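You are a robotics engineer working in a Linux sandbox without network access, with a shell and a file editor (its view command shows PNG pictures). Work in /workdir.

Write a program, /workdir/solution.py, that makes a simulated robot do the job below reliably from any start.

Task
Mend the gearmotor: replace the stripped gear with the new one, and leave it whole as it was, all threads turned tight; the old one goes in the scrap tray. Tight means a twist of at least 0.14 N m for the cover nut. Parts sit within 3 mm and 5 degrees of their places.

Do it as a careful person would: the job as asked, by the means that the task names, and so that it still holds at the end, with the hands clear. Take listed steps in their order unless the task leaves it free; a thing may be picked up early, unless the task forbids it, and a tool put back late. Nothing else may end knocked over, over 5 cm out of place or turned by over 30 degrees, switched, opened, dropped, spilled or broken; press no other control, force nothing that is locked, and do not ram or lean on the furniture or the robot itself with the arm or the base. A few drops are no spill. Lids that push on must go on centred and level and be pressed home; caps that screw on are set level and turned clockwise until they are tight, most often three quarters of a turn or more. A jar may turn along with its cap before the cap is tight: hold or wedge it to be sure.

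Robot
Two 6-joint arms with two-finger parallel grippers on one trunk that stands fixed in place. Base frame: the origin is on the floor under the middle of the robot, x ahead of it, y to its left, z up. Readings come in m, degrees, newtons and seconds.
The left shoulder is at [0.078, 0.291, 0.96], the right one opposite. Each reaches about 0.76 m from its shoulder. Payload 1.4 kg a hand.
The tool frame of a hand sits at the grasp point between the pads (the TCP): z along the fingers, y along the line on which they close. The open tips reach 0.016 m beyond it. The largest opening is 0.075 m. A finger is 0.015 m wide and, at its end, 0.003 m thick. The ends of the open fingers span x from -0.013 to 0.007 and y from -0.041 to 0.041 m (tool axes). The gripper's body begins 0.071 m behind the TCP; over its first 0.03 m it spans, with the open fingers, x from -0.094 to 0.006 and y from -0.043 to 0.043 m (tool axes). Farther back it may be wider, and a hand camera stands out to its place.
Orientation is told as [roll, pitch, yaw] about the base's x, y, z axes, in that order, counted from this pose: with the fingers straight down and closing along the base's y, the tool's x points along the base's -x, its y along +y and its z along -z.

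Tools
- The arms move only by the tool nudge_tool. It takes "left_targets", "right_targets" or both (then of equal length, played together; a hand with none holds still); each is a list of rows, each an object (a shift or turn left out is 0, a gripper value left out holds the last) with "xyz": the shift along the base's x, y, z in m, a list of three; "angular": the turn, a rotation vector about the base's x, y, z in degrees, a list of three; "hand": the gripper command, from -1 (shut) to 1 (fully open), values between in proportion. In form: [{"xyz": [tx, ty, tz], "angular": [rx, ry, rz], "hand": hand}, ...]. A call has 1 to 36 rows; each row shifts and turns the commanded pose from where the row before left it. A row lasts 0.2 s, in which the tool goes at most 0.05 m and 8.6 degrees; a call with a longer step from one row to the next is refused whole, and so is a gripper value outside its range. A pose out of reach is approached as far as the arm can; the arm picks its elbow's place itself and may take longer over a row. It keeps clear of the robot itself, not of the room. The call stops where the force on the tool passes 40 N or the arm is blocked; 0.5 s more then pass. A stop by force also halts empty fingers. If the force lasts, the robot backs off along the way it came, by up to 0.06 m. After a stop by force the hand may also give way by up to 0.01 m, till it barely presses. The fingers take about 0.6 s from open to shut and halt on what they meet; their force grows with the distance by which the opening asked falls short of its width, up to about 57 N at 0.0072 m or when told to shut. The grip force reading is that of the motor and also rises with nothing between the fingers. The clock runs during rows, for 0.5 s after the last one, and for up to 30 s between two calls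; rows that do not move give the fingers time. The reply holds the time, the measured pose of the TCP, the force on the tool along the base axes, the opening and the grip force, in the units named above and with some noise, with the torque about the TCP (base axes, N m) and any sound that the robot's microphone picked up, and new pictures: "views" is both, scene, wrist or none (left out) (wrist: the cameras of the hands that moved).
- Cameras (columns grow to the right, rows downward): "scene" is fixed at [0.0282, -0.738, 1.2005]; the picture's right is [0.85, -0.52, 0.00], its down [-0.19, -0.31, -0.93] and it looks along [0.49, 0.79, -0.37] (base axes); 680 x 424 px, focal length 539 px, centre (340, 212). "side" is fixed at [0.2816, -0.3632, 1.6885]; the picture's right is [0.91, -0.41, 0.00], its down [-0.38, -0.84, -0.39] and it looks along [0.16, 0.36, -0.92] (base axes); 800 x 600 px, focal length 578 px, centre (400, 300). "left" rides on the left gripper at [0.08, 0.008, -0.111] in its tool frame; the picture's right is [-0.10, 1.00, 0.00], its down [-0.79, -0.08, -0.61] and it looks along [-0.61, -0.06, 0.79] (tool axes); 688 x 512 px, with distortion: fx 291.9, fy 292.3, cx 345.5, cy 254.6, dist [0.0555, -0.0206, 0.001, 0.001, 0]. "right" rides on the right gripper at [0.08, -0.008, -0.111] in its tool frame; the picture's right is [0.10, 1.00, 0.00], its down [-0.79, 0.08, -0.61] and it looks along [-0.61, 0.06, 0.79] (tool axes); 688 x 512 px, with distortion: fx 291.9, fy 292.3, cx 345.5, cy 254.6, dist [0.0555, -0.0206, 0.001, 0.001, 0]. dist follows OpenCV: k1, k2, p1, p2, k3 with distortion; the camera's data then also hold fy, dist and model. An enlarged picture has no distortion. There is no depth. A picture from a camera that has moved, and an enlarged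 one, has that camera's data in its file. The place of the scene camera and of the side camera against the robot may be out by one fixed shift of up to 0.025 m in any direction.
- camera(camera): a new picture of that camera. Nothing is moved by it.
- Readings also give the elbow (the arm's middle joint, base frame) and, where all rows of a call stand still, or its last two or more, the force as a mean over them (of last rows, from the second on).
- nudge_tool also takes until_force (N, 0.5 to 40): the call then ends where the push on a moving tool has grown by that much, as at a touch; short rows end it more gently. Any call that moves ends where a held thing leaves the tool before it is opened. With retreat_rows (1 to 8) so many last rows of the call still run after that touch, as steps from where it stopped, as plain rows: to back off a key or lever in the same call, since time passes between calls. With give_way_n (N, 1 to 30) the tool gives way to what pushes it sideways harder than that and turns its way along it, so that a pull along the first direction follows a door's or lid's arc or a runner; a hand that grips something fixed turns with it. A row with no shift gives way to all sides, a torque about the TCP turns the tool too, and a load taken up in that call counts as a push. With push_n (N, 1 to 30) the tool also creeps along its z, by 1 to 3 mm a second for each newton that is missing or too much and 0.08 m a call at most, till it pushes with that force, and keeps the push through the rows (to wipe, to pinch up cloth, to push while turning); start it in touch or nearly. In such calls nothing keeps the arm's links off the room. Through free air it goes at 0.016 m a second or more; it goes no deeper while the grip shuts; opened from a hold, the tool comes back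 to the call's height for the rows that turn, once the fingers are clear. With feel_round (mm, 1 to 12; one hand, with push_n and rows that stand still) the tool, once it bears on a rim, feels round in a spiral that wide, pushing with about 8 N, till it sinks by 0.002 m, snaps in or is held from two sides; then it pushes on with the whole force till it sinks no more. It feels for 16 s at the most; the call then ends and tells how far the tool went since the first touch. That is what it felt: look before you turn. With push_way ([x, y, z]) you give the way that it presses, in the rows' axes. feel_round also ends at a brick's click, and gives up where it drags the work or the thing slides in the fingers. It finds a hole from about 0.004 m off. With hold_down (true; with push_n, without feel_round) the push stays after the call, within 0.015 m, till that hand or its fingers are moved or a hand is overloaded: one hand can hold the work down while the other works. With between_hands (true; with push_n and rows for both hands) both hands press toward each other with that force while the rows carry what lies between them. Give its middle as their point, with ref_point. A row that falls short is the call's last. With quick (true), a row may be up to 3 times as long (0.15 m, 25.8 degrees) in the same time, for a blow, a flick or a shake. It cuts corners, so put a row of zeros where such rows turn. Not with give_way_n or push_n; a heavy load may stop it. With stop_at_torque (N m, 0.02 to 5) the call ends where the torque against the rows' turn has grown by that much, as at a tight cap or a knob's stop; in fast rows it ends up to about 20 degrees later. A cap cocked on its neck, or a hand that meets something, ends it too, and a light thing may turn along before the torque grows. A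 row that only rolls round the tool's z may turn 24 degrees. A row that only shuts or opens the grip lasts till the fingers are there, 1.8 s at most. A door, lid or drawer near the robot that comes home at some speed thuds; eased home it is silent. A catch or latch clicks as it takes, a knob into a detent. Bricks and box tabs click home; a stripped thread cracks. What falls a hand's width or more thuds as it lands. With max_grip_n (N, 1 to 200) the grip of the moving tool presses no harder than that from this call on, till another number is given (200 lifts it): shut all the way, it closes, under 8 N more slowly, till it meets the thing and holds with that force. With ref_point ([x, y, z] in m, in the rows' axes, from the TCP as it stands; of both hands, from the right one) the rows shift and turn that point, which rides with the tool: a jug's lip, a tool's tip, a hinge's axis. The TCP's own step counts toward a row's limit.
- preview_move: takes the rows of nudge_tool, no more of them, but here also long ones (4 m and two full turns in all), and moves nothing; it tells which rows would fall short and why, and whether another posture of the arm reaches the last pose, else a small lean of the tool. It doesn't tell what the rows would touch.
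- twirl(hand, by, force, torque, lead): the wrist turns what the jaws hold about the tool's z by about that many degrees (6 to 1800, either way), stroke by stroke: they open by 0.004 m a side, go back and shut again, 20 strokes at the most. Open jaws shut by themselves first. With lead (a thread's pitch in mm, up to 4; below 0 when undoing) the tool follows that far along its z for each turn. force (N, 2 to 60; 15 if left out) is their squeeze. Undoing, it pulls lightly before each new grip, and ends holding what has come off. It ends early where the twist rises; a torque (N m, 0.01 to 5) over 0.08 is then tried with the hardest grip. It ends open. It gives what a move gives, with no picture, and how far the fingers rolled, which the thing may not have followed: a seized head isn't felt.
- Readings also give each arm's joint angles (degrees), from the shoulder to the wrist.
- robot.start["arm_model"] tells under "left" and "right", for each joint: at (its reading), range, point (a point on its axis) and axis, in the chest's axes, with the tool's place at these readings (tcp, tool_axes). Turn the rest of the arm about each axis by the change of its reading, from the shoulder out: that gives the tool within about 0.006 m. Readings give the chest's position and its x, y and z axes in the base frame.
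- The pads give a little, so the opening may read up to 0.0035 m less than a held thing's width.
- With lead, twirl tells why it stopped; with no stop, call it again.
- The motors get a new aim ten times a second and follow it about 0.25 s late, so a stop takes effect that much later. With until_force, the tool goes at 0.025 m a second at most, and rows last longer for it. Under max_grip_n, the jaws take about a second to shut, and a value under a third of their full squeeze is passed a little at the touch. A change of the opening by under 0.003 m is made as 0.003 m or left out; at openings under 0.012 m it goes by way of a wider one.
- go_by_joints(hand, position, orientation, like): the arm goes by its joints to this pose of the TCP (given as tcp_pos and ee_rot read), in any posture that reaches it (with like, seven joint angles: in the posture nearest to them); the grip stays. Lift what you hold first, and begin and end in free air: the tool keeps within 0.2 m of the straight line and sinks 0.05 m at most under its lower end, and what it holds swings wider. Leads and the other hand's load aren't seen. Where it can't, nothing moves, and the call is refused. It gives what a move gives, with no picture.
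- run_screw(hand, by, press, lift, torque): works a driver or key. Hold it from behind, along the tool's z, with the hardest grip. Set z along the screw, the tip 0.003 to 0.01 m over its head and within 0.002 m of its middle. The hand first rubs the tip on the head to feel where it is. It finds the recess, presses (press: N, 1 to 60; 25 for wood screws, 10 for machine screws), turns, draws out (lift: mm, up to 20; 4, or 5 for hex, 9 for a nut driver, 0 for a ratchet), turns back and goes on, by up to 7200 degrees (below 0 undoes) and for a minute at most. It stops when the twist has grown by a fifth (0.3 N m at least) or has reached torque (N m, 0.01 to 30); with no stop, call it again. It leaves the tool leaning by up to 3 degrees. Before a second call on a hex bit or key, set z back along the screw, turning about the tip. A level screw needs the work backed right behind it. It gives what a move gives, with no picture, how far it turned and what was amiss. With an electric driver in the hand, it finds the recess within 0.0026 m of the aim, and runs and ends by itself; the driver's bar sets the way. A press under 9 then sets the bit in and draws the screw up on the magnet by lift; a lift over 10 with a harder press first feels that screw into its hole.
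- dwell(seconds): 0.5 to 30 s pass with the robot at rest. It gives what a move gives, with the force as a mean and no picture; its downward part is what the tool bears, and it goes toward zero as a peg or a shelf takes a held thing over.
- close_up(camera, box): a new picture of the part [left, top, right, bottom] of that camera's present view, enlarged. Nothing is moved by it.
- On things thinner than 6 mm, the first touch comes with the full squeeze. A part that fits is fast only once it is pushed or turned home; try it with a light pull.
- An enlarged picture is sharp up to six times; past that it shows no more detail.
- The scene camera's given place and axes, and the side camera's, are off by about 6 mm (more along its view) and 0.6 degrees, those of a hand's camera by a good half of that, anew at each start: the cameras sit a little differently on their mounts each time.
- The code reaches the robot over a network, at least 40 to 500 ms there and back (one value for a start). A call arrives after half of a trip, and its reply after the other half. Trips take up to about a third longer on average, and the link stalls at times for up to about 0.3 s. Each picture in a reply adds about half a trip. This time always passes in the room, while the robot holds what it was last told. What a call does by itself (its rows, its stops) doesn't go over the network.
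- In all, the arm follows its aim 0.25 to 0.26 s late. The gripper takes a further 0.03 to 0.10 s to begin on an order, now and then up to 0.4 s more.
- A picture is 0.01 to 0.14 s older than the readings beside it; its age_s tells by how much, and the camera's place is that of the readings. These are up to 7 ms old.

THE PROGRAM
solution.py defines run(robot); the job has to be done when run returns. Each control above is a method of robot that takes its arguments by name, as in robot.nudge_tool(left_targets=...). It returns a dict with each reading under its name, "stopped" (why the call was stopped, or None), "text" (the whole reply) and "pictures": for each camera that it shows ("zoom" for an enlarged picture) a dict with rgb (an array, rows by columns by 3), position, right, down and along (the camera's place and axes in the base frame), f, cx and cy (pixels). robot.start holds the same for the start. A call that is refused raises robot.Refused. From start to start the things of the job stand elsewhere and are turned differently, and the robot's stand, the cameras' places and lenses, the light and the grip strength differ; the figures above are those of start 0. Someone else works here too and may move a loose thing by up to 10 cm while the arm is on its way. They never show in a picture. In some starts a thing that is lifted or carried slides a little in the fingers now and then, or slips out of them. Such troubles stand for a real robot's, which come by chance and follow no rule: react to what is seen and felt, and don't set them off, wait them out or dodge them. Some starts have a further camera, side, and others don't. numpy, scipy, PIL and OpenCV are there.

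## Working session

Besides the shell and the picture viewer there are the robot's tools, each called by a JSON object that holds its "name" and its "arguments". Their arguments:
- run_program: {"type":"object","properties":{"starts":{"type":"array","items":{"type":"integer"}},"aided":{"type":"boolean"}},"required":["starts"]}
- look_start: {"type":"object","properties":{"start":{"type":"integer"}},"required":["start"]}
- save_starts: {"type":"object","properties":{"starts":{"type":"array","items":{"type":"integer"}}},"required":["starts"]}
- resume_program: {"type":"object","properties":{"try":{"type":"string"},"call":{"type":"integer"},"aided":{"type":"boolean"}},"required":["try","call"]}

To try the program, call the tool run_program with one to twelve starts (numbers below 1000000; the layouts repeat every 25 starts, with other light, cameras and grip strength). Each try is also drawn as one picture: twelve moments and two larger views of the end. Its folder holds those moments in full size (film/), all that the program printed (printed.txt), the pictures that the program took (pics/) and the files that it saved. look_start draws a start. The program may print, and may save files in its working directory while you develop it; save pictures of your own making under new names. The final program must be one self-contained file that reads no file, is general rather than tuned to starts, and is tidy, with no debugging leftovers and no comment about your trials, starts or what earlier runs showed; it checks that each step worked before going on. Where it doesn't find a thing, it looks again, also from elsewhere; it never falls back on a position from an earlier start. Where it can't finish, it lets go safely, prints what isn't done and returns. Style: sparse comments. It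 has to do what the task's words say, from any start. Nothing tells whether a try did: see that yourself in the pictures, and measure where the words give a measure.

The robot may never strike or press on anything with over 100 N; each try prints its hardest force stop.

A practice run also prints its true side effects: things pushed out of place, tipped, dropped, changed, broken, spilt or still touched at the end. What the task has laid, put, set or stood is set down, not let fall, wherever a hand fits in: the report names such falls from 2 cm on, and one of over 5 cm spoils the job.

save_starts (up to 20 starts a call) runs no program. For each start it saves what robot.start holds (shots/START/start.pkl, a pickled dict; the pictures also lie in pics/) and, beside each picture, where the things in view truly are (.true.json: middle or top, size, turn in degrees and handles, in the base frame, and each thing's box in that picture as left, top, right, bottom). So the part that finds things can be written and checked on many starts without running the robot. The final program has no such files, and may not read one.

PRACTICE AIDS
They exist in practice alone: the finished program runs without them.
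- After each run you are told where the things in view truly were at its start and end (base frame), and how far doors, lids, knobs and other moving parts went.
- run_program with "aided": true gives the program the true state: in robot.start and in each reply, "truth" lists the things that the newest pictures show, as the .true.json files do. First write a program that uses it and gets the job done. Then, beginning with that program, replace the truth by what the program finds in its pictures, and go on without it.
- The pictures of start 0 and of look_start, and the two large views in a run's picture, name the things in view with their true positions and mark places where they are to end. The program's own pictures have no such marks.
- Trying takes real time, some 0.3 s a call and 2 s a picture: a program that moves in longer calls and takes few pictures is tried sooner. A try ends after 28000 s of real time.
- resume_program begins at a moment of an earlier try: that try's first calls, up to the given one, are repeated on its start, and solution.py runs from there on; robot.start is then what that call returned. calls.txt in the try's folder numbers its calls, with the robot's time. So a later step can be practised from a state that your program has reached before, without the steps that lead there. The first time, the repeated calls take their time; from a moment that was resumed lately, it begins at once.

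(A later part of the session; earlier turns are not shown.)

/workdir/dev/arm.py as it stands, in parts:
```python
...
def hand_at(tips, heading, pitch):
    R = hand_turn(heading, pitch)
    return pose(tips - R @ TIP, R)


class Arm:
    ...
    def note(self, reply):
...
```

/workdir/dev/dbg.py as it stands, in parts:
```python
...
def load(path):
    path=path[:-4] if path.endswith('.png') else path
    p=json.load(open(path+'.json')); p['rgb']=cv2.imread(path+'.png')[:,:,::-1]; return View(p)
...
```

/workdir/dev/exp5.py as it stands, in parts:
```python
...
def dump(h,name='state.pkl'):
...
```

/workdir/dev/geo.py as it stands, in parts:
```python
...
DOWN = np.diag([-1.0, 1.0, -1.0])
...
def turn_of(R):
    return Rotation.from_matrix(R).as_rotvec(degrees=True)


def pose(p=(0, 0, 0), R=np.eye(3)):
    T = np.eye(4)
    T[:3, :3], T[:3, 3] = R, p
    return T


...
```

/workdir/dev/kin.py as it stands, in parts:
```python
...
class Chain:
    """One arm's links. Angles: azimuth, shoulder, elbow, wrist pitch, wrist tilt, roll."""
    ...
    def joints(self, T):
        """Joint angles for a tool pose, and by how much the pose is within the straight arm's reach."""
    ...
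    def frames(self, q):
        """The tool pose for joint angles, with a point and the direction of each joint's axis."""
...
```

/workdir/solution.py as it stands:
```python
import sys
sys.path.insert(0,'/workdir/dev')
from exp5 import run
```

View /workdir/runs/010_start16/film.png

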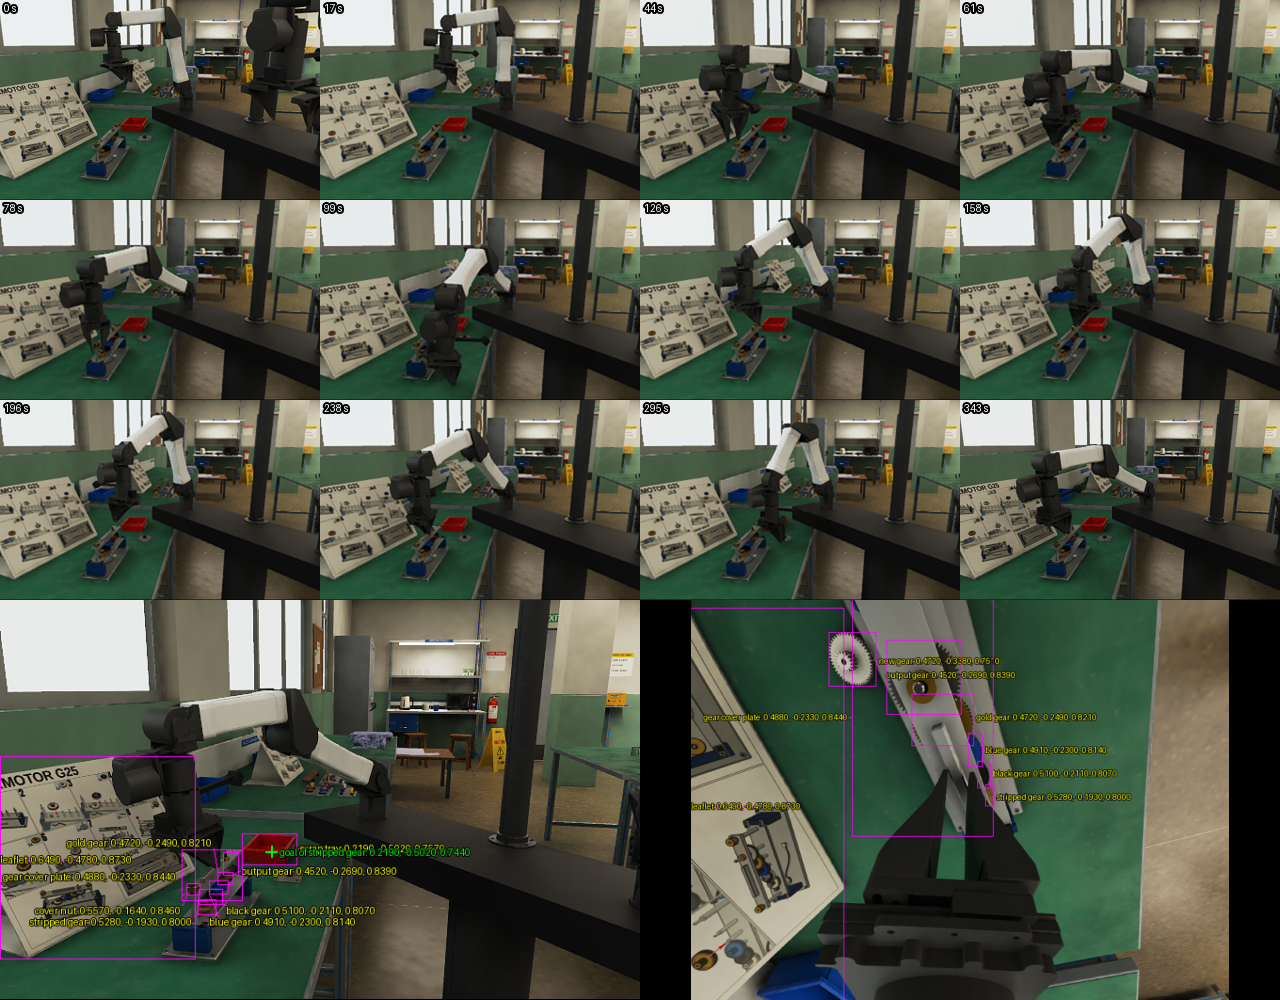

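```bash
cd /workdir/dev; cat > /tmp/a.py <<'E'
import sys,pickle
sys.path.insert(0,'/workdir/dev')
from job import *
np.set_printoptions(suppress=True,linewidth=200,precision=2)
for s in (16,23,6,20):
    h=pickle.load(open(f'/workdir/runs/010_start{s}/state.pkl','rb'))
    for a in h.arms:
        print(s,a.side,'lag',a.lag.ravel(),'\n    err',a.error)
E
python3 /tmp/a.py; cd ..; grep -m1 -A0 'stopped in row 20' runs/010_start16/printed.txt; cut -c1-170 runs/010_start6/printed.txt | grep -v '^   fix' | head -100
```

```text
16 left lag [-0.15 -0.4  -0.8   0.1  -0.2  -0.2   0.15  0.5   0.    0.7   0.2   0.2 ] 
    err [  0.83  -0.67   0.72   1.86  -0.94  -0.42 -15.39  13.04   1.38   0.04   0.04  -0.02  -0.    -0.01   0.     0.04  -0.03   0.  ]
16 right lag [-0.19 -0.55 -4.84 -0.19 -0.22 -0.07  0.48  3.56  0.02  3.15  0.78  0.12] 
    err [ 0.97  0.78 -1.47  4.08 -1.37  0.01  3.65 -5.93 -4.12  0.34  0.17  0.83  0.77  0.41 -0.33 -0.34 -0.77  0.31]
23 left lag [ 0.03 -0.2  -2.41  1.24 -0.39 -0.09  0.2   0.85 -1.6   1.62  0.07  0.27] 
    err [ 0.05  0.59 -0.52 -0.54  0.88 -0.14 -6.91  0.3   3.61  0.4   0.27  0.36  0.18 -0.23  0.81 -0.87 -0.    0.2 ]
23 right lag [-0.15 -0.4  -0.7   0.08 -0.2  -0.2   0.08  0.37  0.16  0.54  0.21  0.2 ] 
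    err [-1.4   1.   -1.17 -0.3   2.04 -1.42 -9.42  5.38  5.19 -0.18  0.47 -0.35 -0.12  0.25  0.23 -0.42  0.48 -0.29]
6 left lag [ 0.   -0.47 -0.35  0.1  -0.27 -0.2   0.25  0.31  0.02  0.27  0.32 -0.05] 
    err [ 0.95  0.14 -0.43 -0.64 -0.79  0.54 -9.53 -3.66  1.64  0.05  0.11  0.29 -0.22 -0.83  1.51 -1.05  0.   -0.02]
6 right lag [-0.15 -0.4  -0.8   0.1  -0.2  -0.2   0.15  0.5   0.    0.7   0.2   0.2 ] 
    err [  3.24  -0.67   0.6    1.    -1.6   -1.05  11.31 -20.81   0.37   0.06  -0.    -0.04   0.03   0.     0.01   0.04  -0.02  -0.09]
20 left lag [-0.01 -0.61  0.07  0.16 -0.18 -0.05  0.34  0.31  0.41  0.46  0.32  0.23] 
    err [ 1.04 -0.36 -1.06  0.14  0.65  1.09 -1.74 -5.58  0.82  0.32  0.23  0.29  0.16  0.61  0.64 -1.   -0.42  0.16]
20 right lag [-0.15 -0.4  -0.8   0.1  -0.2  -0.2   0.15  0.5   0.    0.7   0.2   0.2 ] 
    err [ 1.23  0.18 -1.46 -1.28 -0.52  0.05 -0.24 -6.99  0.49  0.05 -0.   -0.01 -0.01  0.   -0.03 -0.11 -0.06  0.01]
   follow: stopped in row 20 (right hand): the force on the tool passed its limit at 40 N (the readings are from after the stop); the commanded pose is now the measured one False ['time: 61.3', "right joints allow a turn about the tool's z of: [10.0, -20.0]", 'stops so far: 1, the hardest at 40 N', 'stopped in row 20 (right hand): the force on the tool passed its limit at 40 N (the readings are from after the stop); the commanded pose is now the measured one']
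calibrated True [  82.77    7.77 -111.82]
calibrated True [ 75.46  -8.94 -98.19]
anchor True
anchor False
motor [505.55 232.06 740.  ] -88.98683506176046
real 104.82124972343445
   choose cover [(np.float64(1.7), 'l', 0), (np.float64(1.65), 'l', 10), (np.float64(1.6), 'l', 20), (np.float64(1.55), 'l', 30), (-9.0, 'r', 0), (-9.0, 'r', 10), (-9.0, 
cover spot [ -1.38 -81.54  -0.  ]
plan left 0 -112.28932640042214 117.71067359957786
   80.0 left stroke 0 0.5 up 0.4 tips [-98.32  -1.01 104.4 ] w 18.3 F [ 3.   0.3 -4.6] T [ 0.   -0.13  0.  ] 
   87.0 left stroke 1 1.0 up -0.4 tips [-97.3   -0.84 104.1 ] w 18.6 F [-1.1 -1.1 -3.6] T [ 0.06 -0.16 -0.02] 
   94.3 left stroke 2 1.5 up -0.1 tips [-96.74  -1.22 104.9 ] w 18.3 F [-2.6 -0.5 -4.1] T [-0.04 -0.08 -0.01] 
  101.2 left stroke 3 2.0 up 0.2 tips [-98.08  -0.59 105.69] w 18.6 F [ 4.4  0.9 -3.4] T [ 0.06 -0.13  0.02] 
  108.4 left stroke 4 2.6 up -0.0 tips [-98.11  -0.5  106.02] w 18.6 F [ 3.8 -0.1 -3.7] T [ 0.06 -0.06 -0.08] 
  115.4 left stroke 5 3.1 up -0.2 tips [-96.75  -1.01 106.4 ] w 18.3 F [-0.2 -0.2 -4. ] T [-0.03 -0.13  0.  ] 
  122.5 left stroke 6 3.6 up -0.3 tips [-96.67  -1.48 106.81] w 18.6 F [-0.9 -0.1 -5.9] T [ 0.05 -0.16 -0.05] 
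  129.8 left stroke 7 4.1 up 0.1 tips [-96.88  -0.69 107.72] w 18.3 F [ 2.5 -0.3 -3.5] T [-0.05 -0.11 -0.06] 
  136.7 left stroke 8 4.6 up 0.7 tips [-99.69  -1.61 108.81] w 18.6 F [ 4.2  0.3 -4.3] T [ 0.12 -0.05  0.01] 
  143.6 left stroke 9 5.1 up 9.5 tips [-97.47   0.1  118.15] w 18.3 F [ 1.1  0.1 -0.8] T [ 0.05 -0.04  0.02] 
  145.1 left lifted 8 tips [-97.11  -0.38 128.54] w 18.3 F [0.  0.2 0. ] T [ 0.01 -0.02 -0.04] 
  146.4 left lifted 16 tips [-97.32  -0.8  133.83] w 18.3 F [-0.2  0.3 -1.3] T [ 0.   -0.02 -0.02] 
  148.2 left lifted 28 tips [-97.37  -0.79 148.81] w 18.3 F [-0.8 -0.5 -0.9] T [ 0.02 -0.04 -0.02] 
  159.0 left over bench tips [-166.2   -46.44   10.02] w 18.3 F [-0.9 -0.1 -0.1] T [ 0.    0.01 -0.04] 
  160.4 left down 2 foot 3.8 tips [-168.06  -44.24    8.32] w 18.3 F [-1.9 -0.4  1. ] T [-0.04  0.   -0.05] 
  161.9 left down -1 foot 3.8 tips [-167.36  -44.05    8.33] w 18.3 F [-0.8  0.   2.9] T [ 0.03 -0.01  0.01] 
  163.3 left down -4 foot 3.6 tips [-167.96  -44.14    8.12] w 18.3 F [-3.4 -0.9  4.3] T [ 0.02 -0.02  0.02] 
real 435.3910496234894
plan left 10 -129.016029065701 90.98397093429901
  207.4 left stroke 0 0.5 up 0.1 tips [ 97.8   -1.66 104.98] w 18.3 F [-2.6  1.1 -7.7] T [-0.03  0.09 -0.08] 
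  214.6 left stroke 1 1.0 up -1.2 tips [ 98.71  -1.51 104.17] w 18.3 F [-1.5  1.4 -5.9] T [ 0.03  0.29 -0.06] 
  221.8 left stroke 2 1.5 up -0.9 tips [ 99.31  -1.34 104.98] w 18.6 F [ 3.1 -1.3 -5.4] T [ 0.    0.2  -0.06] 
  228.8 left stroke 3 2.0 up 0.0 tips [ 98.63  -1.26 106.37] w 18.6 F [ 4.3 -0.6 -5.7] T [ 0.    0.32 -0.09] 
  236.2 left stroke 4 2.4 up -0.5 tips [ 98.29  -0.3  106.36] w 18.6 F [ 3.5 -1.6 -1.8] T [ 0.03 -0.05  0.03] 
  243.3 left stroke 5 2.9 up -2.0 tips [ 97.5   -1.02 105.27] w 18.9 F [-4.3  1.4 -5.7] T [-0.07 -0.11  0.01] 
  250.4 left stroke 6 3.4 up -1.3 tips [100.22  -0.9  106.45] w 18.6 F [ 3.2 -1.7 -4.6] T [-0.06  0.05  0.  ] 
  257.9 left stroke 7 3.9 up -1.6 tips [ 98.46  -1.3  106.66] w 18.3 F [-0.5  0.5 -5.6] T [ 0.02 -0.01 -0.01] 
  265.0 left stroke 8 4.4 up -2.3 tips [ 98.18  -1.15 106.47] w 18.6 F [-2.7  0.7 -5. ] T [ 0.02  0.25 -0.04] 
  272.1 left stroke 9 4.9 up -1.9 tips [ 99.67  -1.13 107.36] w 18.3 F [ 1.9 -0.4 -6.3] T [ 0.04  0.01 -0.06] 
  279.2 left stroke 10 5.4 up 4.1 tips [ 98.26  -2.32 113.87] w 18.3 F [-1.9  1.5 -1.2] T [-0.05 -0.03 -0.01] 
  280.8 left lifted 8 tips [ 97.68  -2.89 119.27] w 18.3 F [-1.7  0.2 -1.3] T [-0.03  0.03  0.01] 
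  282.2 left lifted 16 tips [ 99.78  -3.14 127.16] w 18.3 F [2.8 0.1 0.8] T [ 0.03  0.01 -0.04] 
  283.9 left lifted 28 tips [ 97.71  -2.54 139.07] w 18.3 F [-1.4  0.9 -0.7] T [ 0.01 -0.01  0.  ] 
  295.8 left over bench tips [166.24 -49.48  12.66] w 18.3 F [0.1 0.  0. ] T [-0.02  0.01 -0.01] 
  297.3 left down 2 foot 1.1 tips [166.69 -49.67   6.49] w 18.3 F [-0.6  0.   0.2] T [ 0.01 -0.02 -0.02] 
  298.6 left down -1 foot -0.9 tips [166.06 -49.84   4.46] w 18.3 F [-0.3  0.1  1.2] T [ 0.01 -0.05  0.  ] 
  299.8 left down -4 foot -1.1 tips [166.74 -50.24   4.26] w 18.3 F [-0.3 -0.2  2.6] T [-0.02 -0.04  0.  ] 
  301.3 left down -7 foot -1.2 tips [165.92 -49.63   4.16] w 18.3 F [-1.5  1.1  3.8] T [ 0.01 -0.01  0.01] 
real 761.099796295166
  320.7 left at cover tips [ -0.17  -0.21 100.54] w 19.5 F [ 0.9 -1.4 -1.3] T [ 0.   -0.01  0.  ] 
  322.2 left gripped tips [  0.13   0.08 100.33] w 7.2 F [-1.  -0.6  0.5] T [ 0.04 -0.01 -0.02] 
  322.2 left gripped tips [  0.29  -0.03 100.35] w 7.2 F [-1.  -0.6  0.5] T [ 0.04 -0.01 -0.02] 
  325.0 left lifted 8 tips [ -0.21  -0.64 103.43] w 7.2 F [ 0.5 -0.4 -2.3] T [-0.02 -0.03  0.  ] 
  326.6 left lifted 16 tips [  1.4   -0.82 112.92] w 7.2 F [ 0.4  0.5 -2.5] T [-0.04 -0.01 -0.01] 
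  328.3 left lifted 28 tips [  0.18  -1.24 124.49] w 7.2 F [ 0.1  0.1 -2.2] T [ 0.02 -0.01 -0.01] 
  343.6 left over bench tips [ -0.68 -83.47  12.89] w 7.2 F [-0.2  0.3 -0.3] T [-0.02  0.01 -0.02] 
  344.9 left down 2 foot 0.6 tips [ -0.72 -84.03   7.99] w 7.2 F [-1.3  1.2  2.4] T [-0.11  0.09 -0.02] 
  346.2 left down -1 foot 0.7 tips [ -0.72 -83.92   8.09] w 7.2 F [0.  0.1 3.2] T [-0.07  0.09  0.  ] 
real 857.0319783687592
   choose output gear [(np.float64(1.39), 'l', 0), (np.float64(1.93), 'l', 10), (np.float64(1.88), 'l', 20), (np.float64(1.84), 'l', 30), (-9.0, 'r', 0), (-9.0, 'r', 10),
  365.4 left at output gear tips [ 50.92  -0.22 101.81] w 17.4 F [ 3.7 -1.2  0.2] T [-0.01 -0.02 -0.01] 
  366.8 left gripped tips [ 50.25  -0.27 101.54] w 4.8 F [ 1.2 -0.5 -0.3] T [-0.01  0.01  0.05] 
  366.8 left gripped tips [ 51.51  -1.04 100.99] w 4.8 F [ 1.2 -0.5 -0.3] T [-0.01  0.01  0.05] 
  369.6 left lifted 8 tips [ 51.31  -1.48 106.08] w 4.8 F [ 0.2  0.8 -2.1] T [-0.02 -0.04  0.03] 
  371.1 left lifted 16 tips [ 51.21  -2.83 113.97] w 4.8 F [-0.4 -0.2 -0.4] T [ 0.   -0.03 -0.02] 
  372.8 left lifted 28 tips [ 51.06  -2.74 125.84] w 4.8 F [-0.6 -0.4 -0.3] T [ 0.01 -0.05 -0.01] 
  382.9 left over bench tips [  46.31 -142.37   29.6 ] w 4.8 F [-0.7  0.3 -0.7] T [ 0.02 -0.02  0.  ] 
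  384.4 left down 2 foot 2.3 tips [  46.24 -142.38   22.29] w 4.8 F [-1.7  1.   0.1] T [ 0.03 -0.01 -0.01] 
  385.7 left down -1 foot 1.4 tips [  45.98 -142.79   21.39] w 4.8 F [-0.7  0.8  3.1] T [-0.01 -0.06  0.  ] 
real 941.861430644989
   choose gold gear [(np.float64(1.75), 'l', 0), (np.float64(1.94), 'l', 10), (np.float64(1.91), 'l', 20), (np.float64(1.87), 'l', 30), (-9.0, 'r', 0), (-9.0, 'r', 10), (
  402.4 left at gold gear tips [21.96  0.1  81.  ] w 23.7 F [-3.3  0.8  0.6] T [0.01 0.01 0.02] 
  403.8 left gripped tips [22.44 -0.03 80.89] w 12.6 F [ 1.1  1.  -1. ] T [ 0.01  0.04 -0.01] 
  403.8 left gripped tips [22.41 -0.22 80.89] w 12.6 F [ 1.1  1.  -1. ] T [ 0.01  0.04 -0.01] 
  406.5 left lifted 8 tips [21.71 -0.27 85.99] w 12.6 F [-3.6  1.  -2. ] T [ 0.05 -0.01  0.  ] 
  408.0 left lifted 16 tips [22.25 -0.1  93.  ] w 12.6 F [-0.1  0.2 -0.9] T [ 0.02 -0.01  0.  ] 
  409.7 left lifted 28 tips [ 22.64  -1.37 105.37] w 12.6 F [ 0.2  0.4 -0.8] T [-0.02  0.   -0.03] 
  419.8 left over bench tips [ -26.83 -154.22   13.51] w 12.6 F [ 0.3  0.  -0.3] T [-0.03  0.   -0.01] 
  421.1 left down 2 foot 0.3 tips [ -26.94 -155.45    7.23] w 12.6 F [-0.4  0.2 -0.4] T [-0.01 -0.01 -0.01] 
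  422.3 left down -1 foot 0.2 tips [ -27.23 -153.97    7.11] w 12.6 F [-1.1  1.   2.7] T [0.   0.03 0.  ] 
  423.6 left down -4 foot 0.0 tips [ -26.2  -154.38    6.92] w 12.6 F [-1.7  1.1  6.9] T [-0.1  -0.08 -0.05] 
real 1028.2529935836792
   choose blue gear [(np.float64(1.8), 'l', 0), (np.float64(1.9), 'l', 10), (np.float64(1.79), 'l', 20), (np.float64(1.75), 'l', 30), (-9.0, 'r', 0), (-9.0, 'r', 10), (-9
  441.1 left at blue gear tips [-5.47 -0.19 73.31] w 24.6 F [-0.7  0.1 -0.1] T [0.02 0.01 0.  ] 
  442.6 left gripped tips [-4.48  0.02 73.51] w 10.5 F [-0.8  0.7 -0.5] T [ 0.05 -0.01  0.05] 
  442.6 left gripped tips [-4.74  0.13 73.18] w 10.5 F [-0.8  0.7 -0.5] T [ 0.05 -0.01  0.05] 
  445.5 left lifted 8 tips [-4.94  0.32 77.65] w 10.5 F [ 0.3  0.5 -0.3] T [-0.02  0.01 -0.01] 
  447.1 left lifted 16 tips [-4.51  0.52 87.14] w 10.5 F [-0.1 -0.1 -1.2] T [-0.02  0.   -0.03] 
  448.8 left lifted 28 tips [ -4.85   0.45 100.24] w 10.5 F [ 0.4 -0.2 -0.6] T [-0.01  0.01 -0.02] 
  459.8 left over bench tips [ -98.41 -153.72   13.15] w 10.5 F [-1.1 -1.3  0.3] T [ 0.01  0.   -0.02] 
  461.1 left down 2 foot 1.6 tips [ -97.98 -151.88    7.82] w 10.5 F [ 0.1 -0.4  2.3] T [-0.01  0.01  0.01] 
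  462.4 left down -1 foot 1.7 tips [ -98.46 -151.97    7.92] w 10.5 F [0.7 0.  3.3] T [0.02 0.07 0.  ] 
real 1124.4558317661285
   choose black gear [(np.float64(1.8), 'l', 0), (np.float64(1.87), 'l', 10), (np.float64(1.8), 'l', 20), (np.float64(1.75), 'l', 30), (-9.0, 'r', 0), (-9.0, 'r', 10), (-
  485.7 left at black gear tips [-30.04   0.16  67.24] w 25.5 F [ 3.9 -0.8 -0.1] T [-0.01  0.03  0.04] 
  487.2 left gripped tips [-31.4    0.49  66.74] w 10.5 F [ 0.5  0.  -1.1] T [ 0.03 -0.02  0.  ] 
  487.2 left gripped tips [-31.     0.45  66.37] w 10.5 F [ 0.5  0.  -1.1] T [ 0.03 -0.02  0.  ] 
  490.0 left lifted 8 tips [-31.27   0.4   72.61] w 10.5 F [-1.5  0.5 -0.8] T [-0.01 -0.04  0.  ] 
  491.6 left lifted 16 tips [-30.9    0.63  81.15] w 10.5 F [-3.4  1.1 -0.9] T [ 0.   -0.04 -0.01] 
  493.4 left lifted 28 tips [-31.5    0.75  91.27] w 10.5 F [-0.1  0.1 -0.3] T [ 0.01  0.   -0.02] 
  504.3 left over bench tips [-179.26    4.27   13.51] w 10.5 F [ 0.   0.3 -0.2] T [-0.03  0.    0.  ] 
```

```bash
cd /workdir; cat dev/t_fric.py; cat dev/exp2.py; ls runs/005_start20 runs/004_start20 | head -30; cut -c1-170 runs/010_start20/printed.txt | grep -v '^   fix' | head -60
```

```text
from cal1 import *
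from kin import *
st=pickle.load(open('/workdir/shots/20/start.pkl','rb')); c=Chain(st,'left')
L=pickle.load(open('/workdir/runs/004_start20/log.pkl','rb'))
np.set_printoptions(suppress=True,linewidth=200,precision=2)
prev=None
for P,R,r in L[4:48]:
    qc=c.joints(pose(P*1000,R))[0]
    T=pose(1000*np.array(r['left_tcp_pos']),Rotation.from_euler('xyz',r['left_ee_rot'],degrees=True).as_matrix()@DOWN)
    q=c.joints(T)[0]
    if prev is not None: print('dcmd',qc-prev[0],'dq',q-prev[1],'e',qc-q)
    prev=qc,q
from exp1 import *
import time
def run(robot):
    x=X1(robot); a=x.a; t0=time.time()
    a.travel(x.at([-98,0,170],0,0)); print(a.calibrate(),untwist(inv(a.mount)@a.camera)); x.fix()
    for k,u,pitch,h0,h1 in(('n0',-98,0,-80,80),('n1',98,20,-90,20)):
        C=(-1,0,12)
        at=lambda z,h:x.at([u,0,z],h,pitch,C)
        a.travel(at(135,h1),opening=30); x.fix()
        a.travel(at(135,h0)); x.fix()
        a.place(at(118,h0)); x.fix()
        z=108.
        a.place(at(z,h0)); x.st('at nut'); a.look(apply(x.W,[u,0,105]),3)
        n=int((h1-h0)/8)+1; hs=np.linspace(h0,h1,n+1); total=0
        for i in range(40):
            a.follow([11]); zg=apply(inv(x.W),apply(a.tool,C))[2]
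            a.follow([at(z+(h-h0)/450,h) for h in hs[1:]],rest=0); total+=h1-h0
            z+=(h1-h0)/450; z1=apply(inv(x.W),apply(a.tool,C))[2]
            a.follow([at(z+5,h1)],rest=1); z2=apply(inv(x.W),apply(a.tool,C))[2]
            x.st(f'{total} z {z:.1f} {zg:.1f} {z1:.1f} {z2:.1f}')
            if z2-z1>3: break
            a.follow([at(z,h1),28]+[at(z,h) for h in hs[-2::-1]],rest=0)
        a.go(shifted(a.tool,15*Z)); x.st('lifted'); a.look(apply(x.W,[u,0,105]),3)
        del x.on[k]
        a.travel(x.at([u,-90,140],0,pitch)); a.go(x.at([u,-90,20],0,pitch)); x.fix(); a.look(apply(a.tool,C),3)
        for zz in (13,11,9,7,5,3,1):
            a.go(x.at([u,-90,zz],0,pitch)); x.st(f'down {zz}')
        a.open_to(32)
        a.go(x.at([u,-90,135],0,pitch)); print('real',time.time()-t0)
runs/004_start20:
calls.txt
film
film.png
log.pkl
pics
printed.txt
solution.py

runs/005_start20:
calls.txt
film
film.png
pics
printed.txt
solution.py
calibrated True [  77.42    6.03 -109.29]
calibrated True [  80.81   -4.83 -111.89]
anchor True
anchor False
motor [416.35 181.87 740.  ] -89.03328711619592
real 84.34457588195801
   choose cover [(np.float64(1.7), 'l', 0), (np.float64(1.65), 'l', 10), (np.float64(1.6), 'l', 20), (np.float64(1.55), 'l', 30), (-9.0, 'r', 0), (-9.0, 'r', 10), (-9.0, 
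cover spot [ -3.62 -88.3   -0.  ]
plan left 0 -123.19822985698083 111.80177014301917
   61.1 left stroke 0 0.5 up -0.4 tips [-98.07  -0.09 103.57] w 18.3 F [-0.1 -0.6 -6.2] T [-0.03 -0.22  0.01] 
   67.4 left stroke 1 1.0 up -1.0 tips [-97.44   0.22 103.57] w 18.6 F [-0.5 -0.2 -3.9] T [ 0.09 -0.24 -0.06] 
   73.8 left stroke 2 1.6 up -1.0 tips [-97.47   0.06 104.07] w 18.6 F [ 0.2 -0.4 -5. ] T [ 0.01 -0.25  0.04] 
   80.2 left stroke 3 2.1 up -1.1 tips [-97.93   0.44 104.46] w 18.6 F [ 1.9 -1.1 -4.5] T [ 0.09 -0.16 -0.01] 
   86.5 left stroke 4 2.6 up -1.5 tips [-97.81  -0.14 104.56] w 18.9 F [ 1.8 -0.6 -5.5] T [ 0.06 -0.21 -0.06] 
   92.9 left stroke 5 3.1 up -1.2 tips [-97.63  -0.07 105.47] w 18.6 F [ 0.8 -1.  -5.3] T [ 0.11 -0.22 -0.04] 
   99.2 left stroke 6 3.7 up -1.4 tips [-97.78  -0.31 105.79] w 18.6 F [-0.3  0.3 -4.5] T [ 0.02 -0.27 -0.05] 
  105.6 left stroke 7 4.2 up -1.5 tips [-96.45   0.21 106.2 ] w 18.6 F [ 0.4  0.3 -3.6] T [ 0.05 -0.22  0.01] 
  112.0 left stroke 8 4.7 up -1.1 tips [-98.05  -0.33 107.11] w 18.6 F [ 0.5 -0.4 -4.9] T [-0.01 -0.23 -0.02] 
  118.3 left stroke 9 5.2 up 6.3 tips [-97.94   1.35 115.04] w 18.6 F [ 0.5 -0.8 -1.2] T [0.06 0.01 0.02] 
  119.5 left lifted 8 tips [-96.89   2.78 123.6 ] w 18.6 F [-0.6 -0.1 -1. ] T [ 0.04 -0.02  0.02] 
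  120.7 left lifted 16 tips [-96.87   3.   130.34] w 18.6 F [ 0.  -1.3 -0.5] T [0.02 0.02 0.02] 
  122.0 left lifted 28 tips [-96.3    1.41 141.16] w 18.6 F [-0.2  0.3 -1. ] T [-0.01 -0.02  0.03] 
  129.8 left over bench tips [-166.98   -1.65   10.18] w 18.6 F [-1.  -0.6 -0.8] T [ 0.    0.   -0.01] 
  130.7 left down 2 foot -0.2 tips [-167.09   -0.97    4.34] w 18.6 F [ 0.4  0.1 -0.7] T [ 0.    0.   -0.01] 
  131.7 left down -1 foot -1.5 tips [-166.98   -1.29    3.02] w 18.6 F [0.2 0.5 0.6] T [ 0.01 -0.01  0.03] 
  132.7 left down -4 foot -2.6 tips [-167.28   -0.94    1.93] w 18.6 F [0.5 0.  3.5] T [-0.02  0.02  0.  ] 
real 391.89852809906006
plan left 0 -148.45939392337579 86.54060607662421
  165.9 left stroke 0 0.5 up -0.2 tips [ 99.82  -1.41 103.82] w 18.6 F [-0.3  0.  -3.3] T [-0.12 -0.28 -0.05] 
  172.8 left stroke 1 1.0 up -0.1 tips [ 99.89  -1.14 104.42] w 18.9 F [ 1.3 -0.6 -2.5] T [-0.05 -0.29 -0.06] 
  179.6 left stroke 2 1.6 up 0.4 tips [ 98.54  -1.39 105.44] w 18.3 F [-1.7  1.4 -2.9] T [-0.12 -0.23 -0.04] 
  186.2 left stroke 3 2.1 up -0.1 tips [ 99.87  -1.09 105.53] w 18.6 F [-0.7  0.2 -2.2] T [-0.1  -0.3  -0.06] 
  193.0 left stroke 4 2.6 up 0.2 tips [ 98.66  -0.95 106.34] w 18.6 F [-1.2  1.3 -3. ] T [-0.13 -0.24 -0.02] 
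  199.9 left stroke 5 3.1 up 1.5 tips [ 97.16  -0.17 108.17] w 18.3 F [ 3.1 -2.  -2.8] T [ 0.02 -0.06 -0.01] 
  206.5 left stroke 6 3.7 up 1.2 tips [ 98.2   -0.77 108.37] w 18.9 F [ 2.4 -1.5 -3. ] T [-0.05 -0.01 -0.02] 
  213.3 left stroke 7 4.2 up 1.2 tips [ 98.62  -0.9  108.86] w 18.3 F [ 1.2 -0.6 -2.8] T [-0.06 -0.11 -0.02] 
  220.0 left stroke 8 4.7 up 1.5 tips [ 97.18  -1.25 109.66] w 18.6 F [ 0.5  0.6 -3.9] T [-0.03 -0.25 -0.09] 
  226.8 left stroke 9 5.2 up 7.2 tips [ 98.48  -2.   115.92] w 18.6 F [-1.4  1.1 -1. ] T [-0.01 -0.04 -0.01] 
  227.9 left lifted 8 tips [ 97.82  -3.85 124.01] w 18.6 F [ 0.1  0.  -0.6] T [-0.02 -0.01 -0.02] 
  229.1 left lifted 16 tips [ 97.78  -3.38 133.25] w 18.6 F [ 0.9 -0.2 -0.5] T [-0.04  0.    0.02] 
  230.3 left lifted 28 tips [ 96.94  -3.79 143.27] w 18.6 F [-0.2 -0.4 -0.3] T [ 0.02  0.   -0.02] 
   follow: stopped in row 30 (left hand): the held thing left the tool; the commanded pose is now the measured one False ['time: 238.4', "left joints allow a turn about t
Traceback (most recent call last):
  File "/workdir/dev/exp5.py", line 22, in run
    h.set_down(arm,T,pitch); print('real',time.time()-t0)
    ~~~~~~~~~~^^^^^^^^^^^^^
  File "/workdir/dev/job.py", line 157, in set_down
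    self.travel(arm, shifted(H, 45 * Z))
    ~~~~~~~~~~~^^^^^^^^^^^^^^^^^^^^^^^^^
  File "/workdir/dev/job.py", line 47, in travel
    raise Trouble(f'the {arm.side} arm was stopped on its way')
arm.Trouble: the left arm was stopped on its way
```

```bash
cd /workdir/dev; cat > /tmp/b.py <<'E'
import sys,pickle
sys.path.insert(0,'/workdir/dev')
from kin import *
st=pickle.load(open('/workdir/shots/20/start.pkl','rb')); c=Chain(st,'left')
L=pickle.load(open('/workdir/runs/004_start20/log.pkl','rb'))
np.set_printoptions(suppress=True,linewidth=200,precision=2)
prev=None
for P,R,r in L[0:60]:
    qc=c.joints(pose(P*1000,R))[0]
    T=pose(1000*np.array(r['left_tcp_pos']),Rotation.from_euler('xyz',r['left_ee_rot'],degrees=True).as_matrix()@DOWN)
    q=c.joints(T)[0]
    if prev is not None: print('dcmd',qc-prev[0],'dq',q-prev[1],'e',qc-q, r['left_contact_force'])
    prev=qc,q
print(L[5][2]['text'])
print(L[5][2].keys())
E
python3 /tmp/b.py
```

```text
dcmd [  0.     1.43   9.36 -10.79   0.     0.  ] dq [ -0.08   0.85  10.01 -11.66  -0.06  -0.08] e [-0.01  0.66 -0.64  0.43  0.01  0.09] [0.8, -0.4, 0.8]
dcmd [0. 0. 0. 0. 0. 0.] dq [-0.09  0.25  0.19 -0.18  0.1  -0.09] e [ 0.08  0.41 -0.84  0.61 -0.09  0.18] [0.3, 0.1, 0.0]
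dcmd [0. 0. 0. 0. 0. 0.] dq [ 0.01  0.02 -0.01 -0.01 -0.    0.01] e [ 0.07  0.38 -0.82  0.62 -0.09  0.17] [-0.3, 0.3, 0.3]
dcmd [ 0.   -0.82 -3.41  4.23  0.    0.  ] dq [-0.03 -0.45 -2.98  3.88  0.01  0.07] e [ 0.1   0.01 -1.25  0.97 -0.1   0.1 ] [-1.1, 1.1, -1.8]
dcmd [ 0.13  0.41 -0.6   0.19  0.    0.13] dq [ 0.06  0.11 -1.11  0.47  0.03 -0.04] e [ 0.17  0.32 -0.74  0.7  -0.13  0.27] [1.1, 0.0, -0.2]
dcmd [ 0.12  0.41 -0.61  0.2   0.    0.12] dq [ 0.17  0.17 -0.53  0.22 -0.05  0.17] e [ 0.12  0.56 -0.83  0.68 -0.08  0.22] [-1.6, 0.5, -0.7]
dcmd [ 0.12  0.41 -0.61  0.2   0.    0.12] dq [ 0.03  0.43 -0.49  0.07 -0.    0.03] e [ 0.21  0.54 -0.95  0.81 -0.08  0.31] [-1.5, -0.3, -0.9]
dcmd [ 0.12  0.42 -0.62  0.2   0.    0.12] dq [ 0.14  0.56 -0.97  0.41 -0.    0.14] e [ 0.2   0.4  -0.61  0.61 -0.08  0.3 ] [-1.2, -0.1, -0.1]
dcmd [ 0.12  0.42 -0.63  0.21  0.    0.12] dq [ 0.14  0.28 -0.42  0.05  0.04  0.14] e [ 0.18  0.54 -0.82  0.77 -0.12  0.28] [-0.3, 0.5, -0.1]
dcmd [ 0.12  0.42 -0.63  0.21  0.    0.12] dq [ 0.19  0.49 -0.75  0.26 -0.    0.09] e [ 0.11  0.48 -0.7   0.72 -0.12  0.31] [-1.3, 0.3, -1.5]
dcmd [-0.12 -0.42  0.63 -0.21  0.   -0.12] dq [-0.04 -0.02  0.03 -0.01 -0.    0.06] e [ 0.03  0.07 -0.09  0.52 -0.12  0.13] [0.4, 0.5, 0.7]
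dcmd [-0.12 -0.42  0.63 -0.21  0.   -0.12] dq [-0.04 -0.03  0.56  0.01 -0.03 -0.04] e [-0.05 -0.31 -0.03  0.3  -0.09  0.05] [1.5, -0.3, -1.0]
dcmd [-0.12 -0.42  0.62 -0.2   0.   -0.12] dq [-0.12 -0.31  0.59 -0.15  0.05 -0.02] e [-0.05 -0.42  0.    0.25 -0.14 -0.05] [-0.2, -0.3, -0.4]
dcmd [-0.12 -0.41  0.61 -0.2   0.   -0.12] dq [-0.09 -0.3   0.5  -0.2  -0.   -0.09] e [-0.09 -0.53  0.12  0.24 -0.14 -0.09] [0.9, -0.9, -0.3]
dcmd [-0.12 -0.41  0.61 -0.2   0.   -0.12] dq [-0.07 -0.52  0.68 -0.16 -0.   -0.17] e [-0.14 -0.43  0.05  0.21 -0.14 -0.04] [1.1, -0.6, 0.3]
dcmd [-0.13 -0.41  0.6  -0.19  0.   -0.13] dq [-0.19 -0.63  0.8  -0.16 -0.   -0.19] e [-0.08 -0.2  -0.15  0.18 -0.14  0.02] [0.9, -0.8, 0.5]
dcmd [-0.13 -0.41  0.6  -0.19  0.   -0.13] dq [-0.04 -0.23  0.44 -0.11 -0.04 -0.04] e [-0.17 -0.38  0.01  0.1  -0.1  -0.07] [0.4, -0.6, 0.8]
dcmd [-0.13 -0.41  0.59 -0.19  0.   -0.13] dq [-0.12 -0.57  0.72 -0.24  0.04 -0.02] e [-0.18 -0.21 -0.12  0.16 -0.14 -0.18] [1.1, -0.1, 1.0]
dcmd [-0.13 -0.4   0.59 -0.18  0.   -0.13] dq [-0.19 -0.44  0.6  -0.16 -0.   -0.19] e [-0.12 -0.17 -0.14  0.13 -0.14 -0.12] [1.3, 0.5, 0.5]
dcmd [-0.13 -0.4   0.58 -0.18  0.   -0.13] dq [-0.04 -0.32  0.61 -0.19 -0.04 -0.04] e [-0.22 -0.25 -0.16  0.14 -0.09 -0.22] [0.3, -0.6, 0.2]
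dcmd [ 0.13  0.4  -0.58  0.18  0.    0.13] dq [ 0.02  0.05 -0.14  0.09  0.    0.02] e [-0.11  0.11 -0.6   0.23 -0.1  -0.11] [-0.7, 0.3, 0.0]
dcmd [ 0.13  0.4  -0.59  0.18  0.    0.13] dq [ 0.07 -0.09 -0.05 -0.08 -0.   -0.03] e [-0.04  0.6  -1.14  0.5  -0.09  0.06] [0.0, 0.2, -0.9]
dcmd [ 0.13  0.41 -0.59  0.19  0.    0.13] dq [ 0.14  0.54 -1.03  0.17  0.04  0.04] e [-0.06  0.47 -0.71  0.51 -0.13  0.14] [-3.2, 1.9, -0.8]
dcmd [ 0.13  0.41 -0.6   0.19  0.    0.13] dq [-0.01  0.2  -0.26 -0.07 -0.05 -0.01] e [ 0.08  0.68 -1.04  0.77 -0.08  0.28] [-1.0, 0.4, 0.2]
dcmd [ 0.27 -0.19  0.28 -0.09  0.    0.27] dq [ 0.19  0.16 -0.24  0.21  0.05  0.29] e [ 0.16  0.33 -0.53  0.47 -0.13  0.26] [-0.2, -0.8, -0.1]
dcmd [ 0.27 -0.19  0.28 -0.09  0.    0.27] dq [ 0.22 -0.13  0.18 -0.15  0.04  0.22] e [ 0.22  0.27 -0.44  0.53 -0.17  0.32] [-0.1, -0.7, -0.3]
dcmd [ 0.27 -0.19  0.27 -0.09  0.    0.27] dq [ 0.23  0.03  0.05  0.01 -0.04  0.23] e [ 0.26  0.05 -0.21  0.43 -0.13  0.36] [0.0, 0.0, 0.8]
dcmd [ 0.27 -0.18  0.27 -0.08  0.    0.27] dq [ 0.37 -0.04  0.26  0.    0.01  0.27] e [ 0.16 -0.09 -0.21  0.35 -0.13  0.36] [0.2, -0.1, -0.3]
dcmd [ 0.27 -0.18  0.26 -0.08  0.    0.27] dq [ 0.26 -0.06  0.2  -0.05 -0.04  0.36] e [ 0.17 -0.21 -0.14  0.32 -0.09  0.27] [0.6, -0.4, 0.5]
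dcmd [ 0.27 -0.18  0.26 -0.08  0.    0.27] dq [ 0.29 -0.15  0.17 -0.02  0.    0.29] e [ 0.16 -0.25 -0.05  0.26 -0.09  0.26] [0.5, -0.9, -0.5]
dcmd [-0.27  0.18 -0.26  0.08  0.   -0.27] dq [-0.14 -0.03  0.    0.03 -0.   -0.04] e [ 0.02 -0.03 -0.31  0.31 -0.09  0.02] [0.3, 0.7, 0.3]
dcmd [-0.27  0.18 -0.26  0.08  0.   -0.27] dq [-0.18  0.    0.04 -0.04 -0.   -0.18] e [-0.07  0.14 -0.62  0.43 -0.09 -0.07] [-0.4, 0.3, -0.2]
dcmd [-0.27  0.18 -0.27  0.08  0.   -0.27] dq [-0.22  0.03 -0.2   0.08  0.04 -0.22] e [-0.12  0.3  -0.68  0.43 -0.13 -0.12] [-0.3, 0.9, -0.6]
dcmd [-0.27  0.19 -0.27  0.09  0.   -0.27] dq [-0.22  0.04 -0.09  0.04  0.   -0.22] e [-0.17  0.44 -0.87  0.48 -0.13 -0.17] [-1.3, -0.2, -0.5]
dcmd [-0.27  0.19 -0.28  0.09  0.   -0.27] dq [-0.31  0.13 -0.34 -0.1   0.03 -0.31] e [-0.14  0.5  -0.81  0.67 -0.17 -0.14] [-0.7, 0.5, 0.3]
dcmd [-0.27  0.19 -0.28  0.09  0.   -0.27] dq [-0.27  0.11 -0.26  0.12 -0.09 -0.37] e [-0.13  0.59 -0.82  0.64 -0.08 -0.03] [-0.1, 1.2, -1.1]
dcmd [-0.27  0.19 -0.28  0.09  0.   -0.27] dq [-0.34  0.32 -0.38  0.2   0.05 -0.24] e [-0.06  0.46 -0.72  0.53 -0.13 -0.06] [-1.9, 1.7, -1.4]
dcmd [-0.27  0.19 -0.29  0.09  0.   -0.27] dq [-0.2   0.23 -0.56  0.2  -0.05 -0.2 ] e [-0.12  0.42 -0.45  0.43 -0.08 -0.12] [0.5, 1.0, -0.6]
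dcmd [-0.27  0.2  -0.29  0.09  0.   -0.27] dq [-0.27  0.22 -0.18 -0.04  0.   -0.27] e [-0.12  0.41 -0.56  0.56 -0.08 -0.12] [-1.3, 1.0, 0.3]
dcmd [-0.26  0.2  -0.29  0.1   0.   -0.26] dq [-0.24  0.19 -0.21  0.02  0.   -0.24] e [-0.15  0.42 -0.65  0.63 -0.09 -0.15] [0.2, 0.5, -0.1]
dcmd [ 0.26 -0.2   0.29 -0.1   0.    0.26] dq [ 0.12 -0.08  0.09 -0.01 -0.    0.02] e [-0.01  0.3  -0.44  0.55 -0.09  0.09] [-0.1, 0.0, 0.1]
dcmd [ 0.27 -0.2   0.29 -0.09  0.    0.27] dq [ 0.12  0.02  0.04 -0.06 -0.    0.12] e [ 0.14  0.08 -0.19  0.52 -0.08  0.24] [0.7, -1.4, 0.2]
dcmd [ 0.27 -0.19  0.29 -0.09  0.    0.27] dq [ 0.13 -0.02  0.18  0.06  0.    0.13] e [ 0.27 -0.1  -0.08  0.36 -0.09  0.37] [0.0, -0.1, 0.0]
dcmd [ 0.27 -0.19  0.28 -0.09  0.    0.27] dq [ 0.21 -0.05  0.19 -0.    0.05  0.21] e [ 0.33 -0.24  0.02  0.27 -0.13  0.43] [1.9, 0.3, 0.0]
dcmd [ 0.   -0.06 -0.36  0.43  0.    0.  ] dq [-0.04 -0.23  0.08  0.15 -0.    0.06] e [ 0.37 -0.08 -0.43  0.55 -0.13  0.37] [1.6, -0.5, 0.3]
dcmd [ 0.   -0.06 -0.37  0.43  0.    0.  ] dq [ 0.19  0.07 -0.23  0.38  0.    0.09] e [ 0.18 -0.22 -0.56  0.61 -0.14  0.28] [-0.2, -1.1, -1.2]
dcmd [ 0.   -0.06 -0.37  0.43  0.    0.  ] dq [-0.03  0.01 -0.29  0.28 -0.   -0.03] e [ 0.21 -0.29 -0.65  0.76 -0.14  0.31] [-0.7, -1.2, -0.8]
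dcmd [ 0.   -0.05 -0.38  0.43  0.    0.  ] dq [ 0.06 -0.23 -0.19  0.51 -0.04  0.16] e [ 0.16 -0.11 -0.84  0.68 -0.1   0.16] [-1.5, 0.6, -0.5]
dcmd [ 0.   -0.05 -0.38  0.43  0.    0.  ] dq [ 0.01 -0.   -0.5   0.41  0.04 -0.09] e [ 0.15 -0.16 -0.72  0.7  -0.14  0.25] [-0.5, -0.3, -0.4]
dcmd [ 0.   -0.05 -0.39  0.43  0.    0.  ] dq [ 0.03  0.05 -0.49  0.44  0.    0.03] e [ 0.11 -0.26 -0.61  0.7  -0.14  0.21] [-0.2, -0.3, -0.4]
dcmd [ 0.    0.05  0.39 -0.43  0.    0.  ] dq [ 0.03 -0.03  0.09 -0.2  -0.05  0.03] e [ 0.08 -0.18 -0.32  0.46 -0.09  0.18] [0.1, -0.3, 1.0]
dcmd [ 0.    0.05  0.38 -0.43  0.    0.  ] dq [-0.06  0.01  0.4  -0.27  0.05  0.04] e [ 0.14 -0.14 -0.34  0.3  -0.14  0.14] [1.0, -0.3, 0.4]
dcmd [ 0.    0.05  0.38 -0.43  0.    0.  ] dq [-0.06 -0.05  0.36 -0.32 -0.   -0.06] e [ 0.2  -0.04 -0.32  0.19 -0.14  0.2 ] [0.9, -0.5, -0.2]
dcmd [ 0.    0.06  0.37 -0.43  0.    0.  ] dq [ 0.06  0.05  0.18 -0.37 -0.05  0.07] e [ 0.13 -0.03 -0.13  0.12 -0.09  0.13] [0.2, -1.0, -0.7]
dcmd [ 0.    0.06  0.37 -0.43  0.    0.  ] dq [ 0.02 -0.07  0.36 -0.51 -0.   -0.08] e [ 0.11  0.1  -0.13  0.21 -0.09  0.21] [0.8, -0.3, 1.1]
dcmd [ 0.    0.06  0.36 -0.43  0.    0.  ] dq [ 0.09  0.02  0.59 -0.61 -0.    0.09] e [ 0.02  0.14 -0.35  0.39 -0.09  0.12] [1.1, -0.4, 0.2]
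dcmd [ 0.    0.07  0.36 -0.43  0.    0.  ] dq [-0.11  0.02  0.47 -0.36  0.05 -0.01] e [ 0.13  0.19 -0.46  0.32 -0.13  0.13] [-0.4, 1.3, -0.6]
dcmd [ 0.    0.07  0.36 -0.43  0.    0.  ] dq [ 0.1   0.    0.24 -0.37 -0.05 -0.  ] e [ 0.03  0.26 -0.34  0.26 -0.09  0.13] [-0.1, -0.5, 0.2]
dcmd [ 0.    0.07  0.35 -0.43  0.    0.  ] dq [-0.05 -0.03  0.39 -0.45  0.04 -0.05] e [ 0.08  0.37 -0.38  0.28 -0.13  0.18] [-0.2, -0.1, 0.7]
time: 11.7
left_tcp_pos: [0.4112, 0.1795, 0.9188]
left_ee_rot: [0.3, 0.0, -89.9]
left_contact_force: [1.1, 0.0, -0.2]
left_torque: [-0.02, 0.04, -0.02]
left_width: 0.0
left_grasp_force: 41.5
left_joint angles: [25.1, 26.3, 0.0, 86.0, 67.4, 90.1, -64.8]
left_elbow: [0.184, 0.242, 1.1971]
right_tcp_pos: [0.2675, -0.0522, 1.0114]
right_ee_rot: [-0.1, 0.2, 0.2]
right_contact_force: [0.1, 0.3, 0.0]
right_torque: [-0.01, 0.02, -0.04]
right_width: 0.075
right_grasp_force: 0.0
right_joint angles: [44.6, 18.9, 0.0, 75.4, 86.0, 89.9, 44.3]
right_elbow: [0.1348, -0.226, 1.2101]
left joints allow a turn about the tool's z of: [50.0, -190.0]
chest position: [0.0, -0.0, 0.96]
chest axes: [[1.0, 0.0, 0.0], [0.0, 1.0, 0.0], [0.0, 0.0, 1.0]]
dict_keys(['stopped', 'text', 'time', 'left_tcp_pos', 'left_ee_rot', 'left_contact_force', 'left_torque', 'left_width', 'left_grasp_force', 'left_joint angles', 'left_elbow', 'right_tcp_pos', 'right_ee_rot', 'right_contact_force', 'right_torque', 'right_width', 'right_grasp_force', 'right_joint angles', 'right_elbow', "left joints allow a turn about the tool's z of", 'chest position', 'chest axes'])
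```

```bash
cd /workdir/dev; cat use.sh; cat > exp6.py <<'E'
from job import *
import pickle
def run(robot):
    arms=[Arm(robot,'left'),Arm(robot,'right')]; L=[]
    rng=np.random.default_rng(1)
    def send(tag,paths,rest=0):
        rows={}
        for a,path in zip(arms,paths):
            rs=[]
            for q in path:
                T=a.chain.frames(q)[0]
                rs.append({'xyz':((T-a.command)[:3,3]/1000).tolist(),'angular':turn_of(T[:3,:3]@a.command[:3,:3].T).tolist()}); a.command=T
            rows[a.side+'_targets']=rs+[{}]*rest
        r=robot.nudge_tool(**rows)
        if r['stopped'] or 'reach' in r['text']: print(tag,r['stopped'],[l for l in r['text'].split('\n') if 'reach' in l])
        for a in arms: a.note(r)
        L.append(dict(tag=tag,t=r['time'],cmd=[a.chain.joints(a.command)[0] for a in arms],q=[a.q for a in arms],F=[a.force for a in arms],T=[a.torque for a in arms],C=[a.command for a in arms],R=[a.reading for a in arms]))
    def ramp(tag,goals,n=None,rest=0):
        q0=[a.chain.joints(a.command)[0] for a in arms]
        n=n or int(max(np.abs(g-q).max() for g,q in zip(goals,q0))/3.5)+1
        send(tag,[[q+(g-q)*s for s in np.arange(1,n+1)/n] for q,g in zip(q0,goals)],rest)
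    ramp('still',[a.q for a in arms],2)
    for az,reach,z,pitch,roll in[(10,270,240,0,0),(10,340,200,0,0),(15,420,215,0,40),(20,430,225,20,-40),(35,300,170,10,60),(35,250,200,0,-60),(40,380,170,30,0),(30,450,215,30,30),(10,330,260,20,0)]:
        goals=[]
        for a in arms:
            s=np.sign(a.chain.base[1])
            goals.append(a.chain.joints(hand_at(a.chain.base*[1,1,0]+rot(Z*az*s)@[reach,0,BENCH+z],az*s+roll,pitch))[0])
        ramp('go',goals)
        w=np.array([1,1,-1,1,1,1.])
        for d,n in((2,3),(2.3,1),(2.6,1),(-2,5),(-2.3,1),(-2.6,1)): ramp('up' if d>0 else 'down',[g+d*w for g in goals],n)
        send('dither',[[g+w*d*(-1)**k for k,d in enumerate(np.linspace(1.6,0,9)) for _ in range(2)] for g in goals])
        ramp('rest',goals,3)
    pickle.dump(dict(L=L,chains=[a.chain for a in arms]),open('log.pkl','wb'))
E
bash use.sh exp6; cat ../solution.py
```

```text
#!/bin/bash
cat > /workdir/solution.py <<EOT
import sys
sys.path.insert(0,'/workdir/dev')
from $1 import run
EOT
import sys
sys.path.insert(0,'/workdir/dev')
from exp6 import run
```

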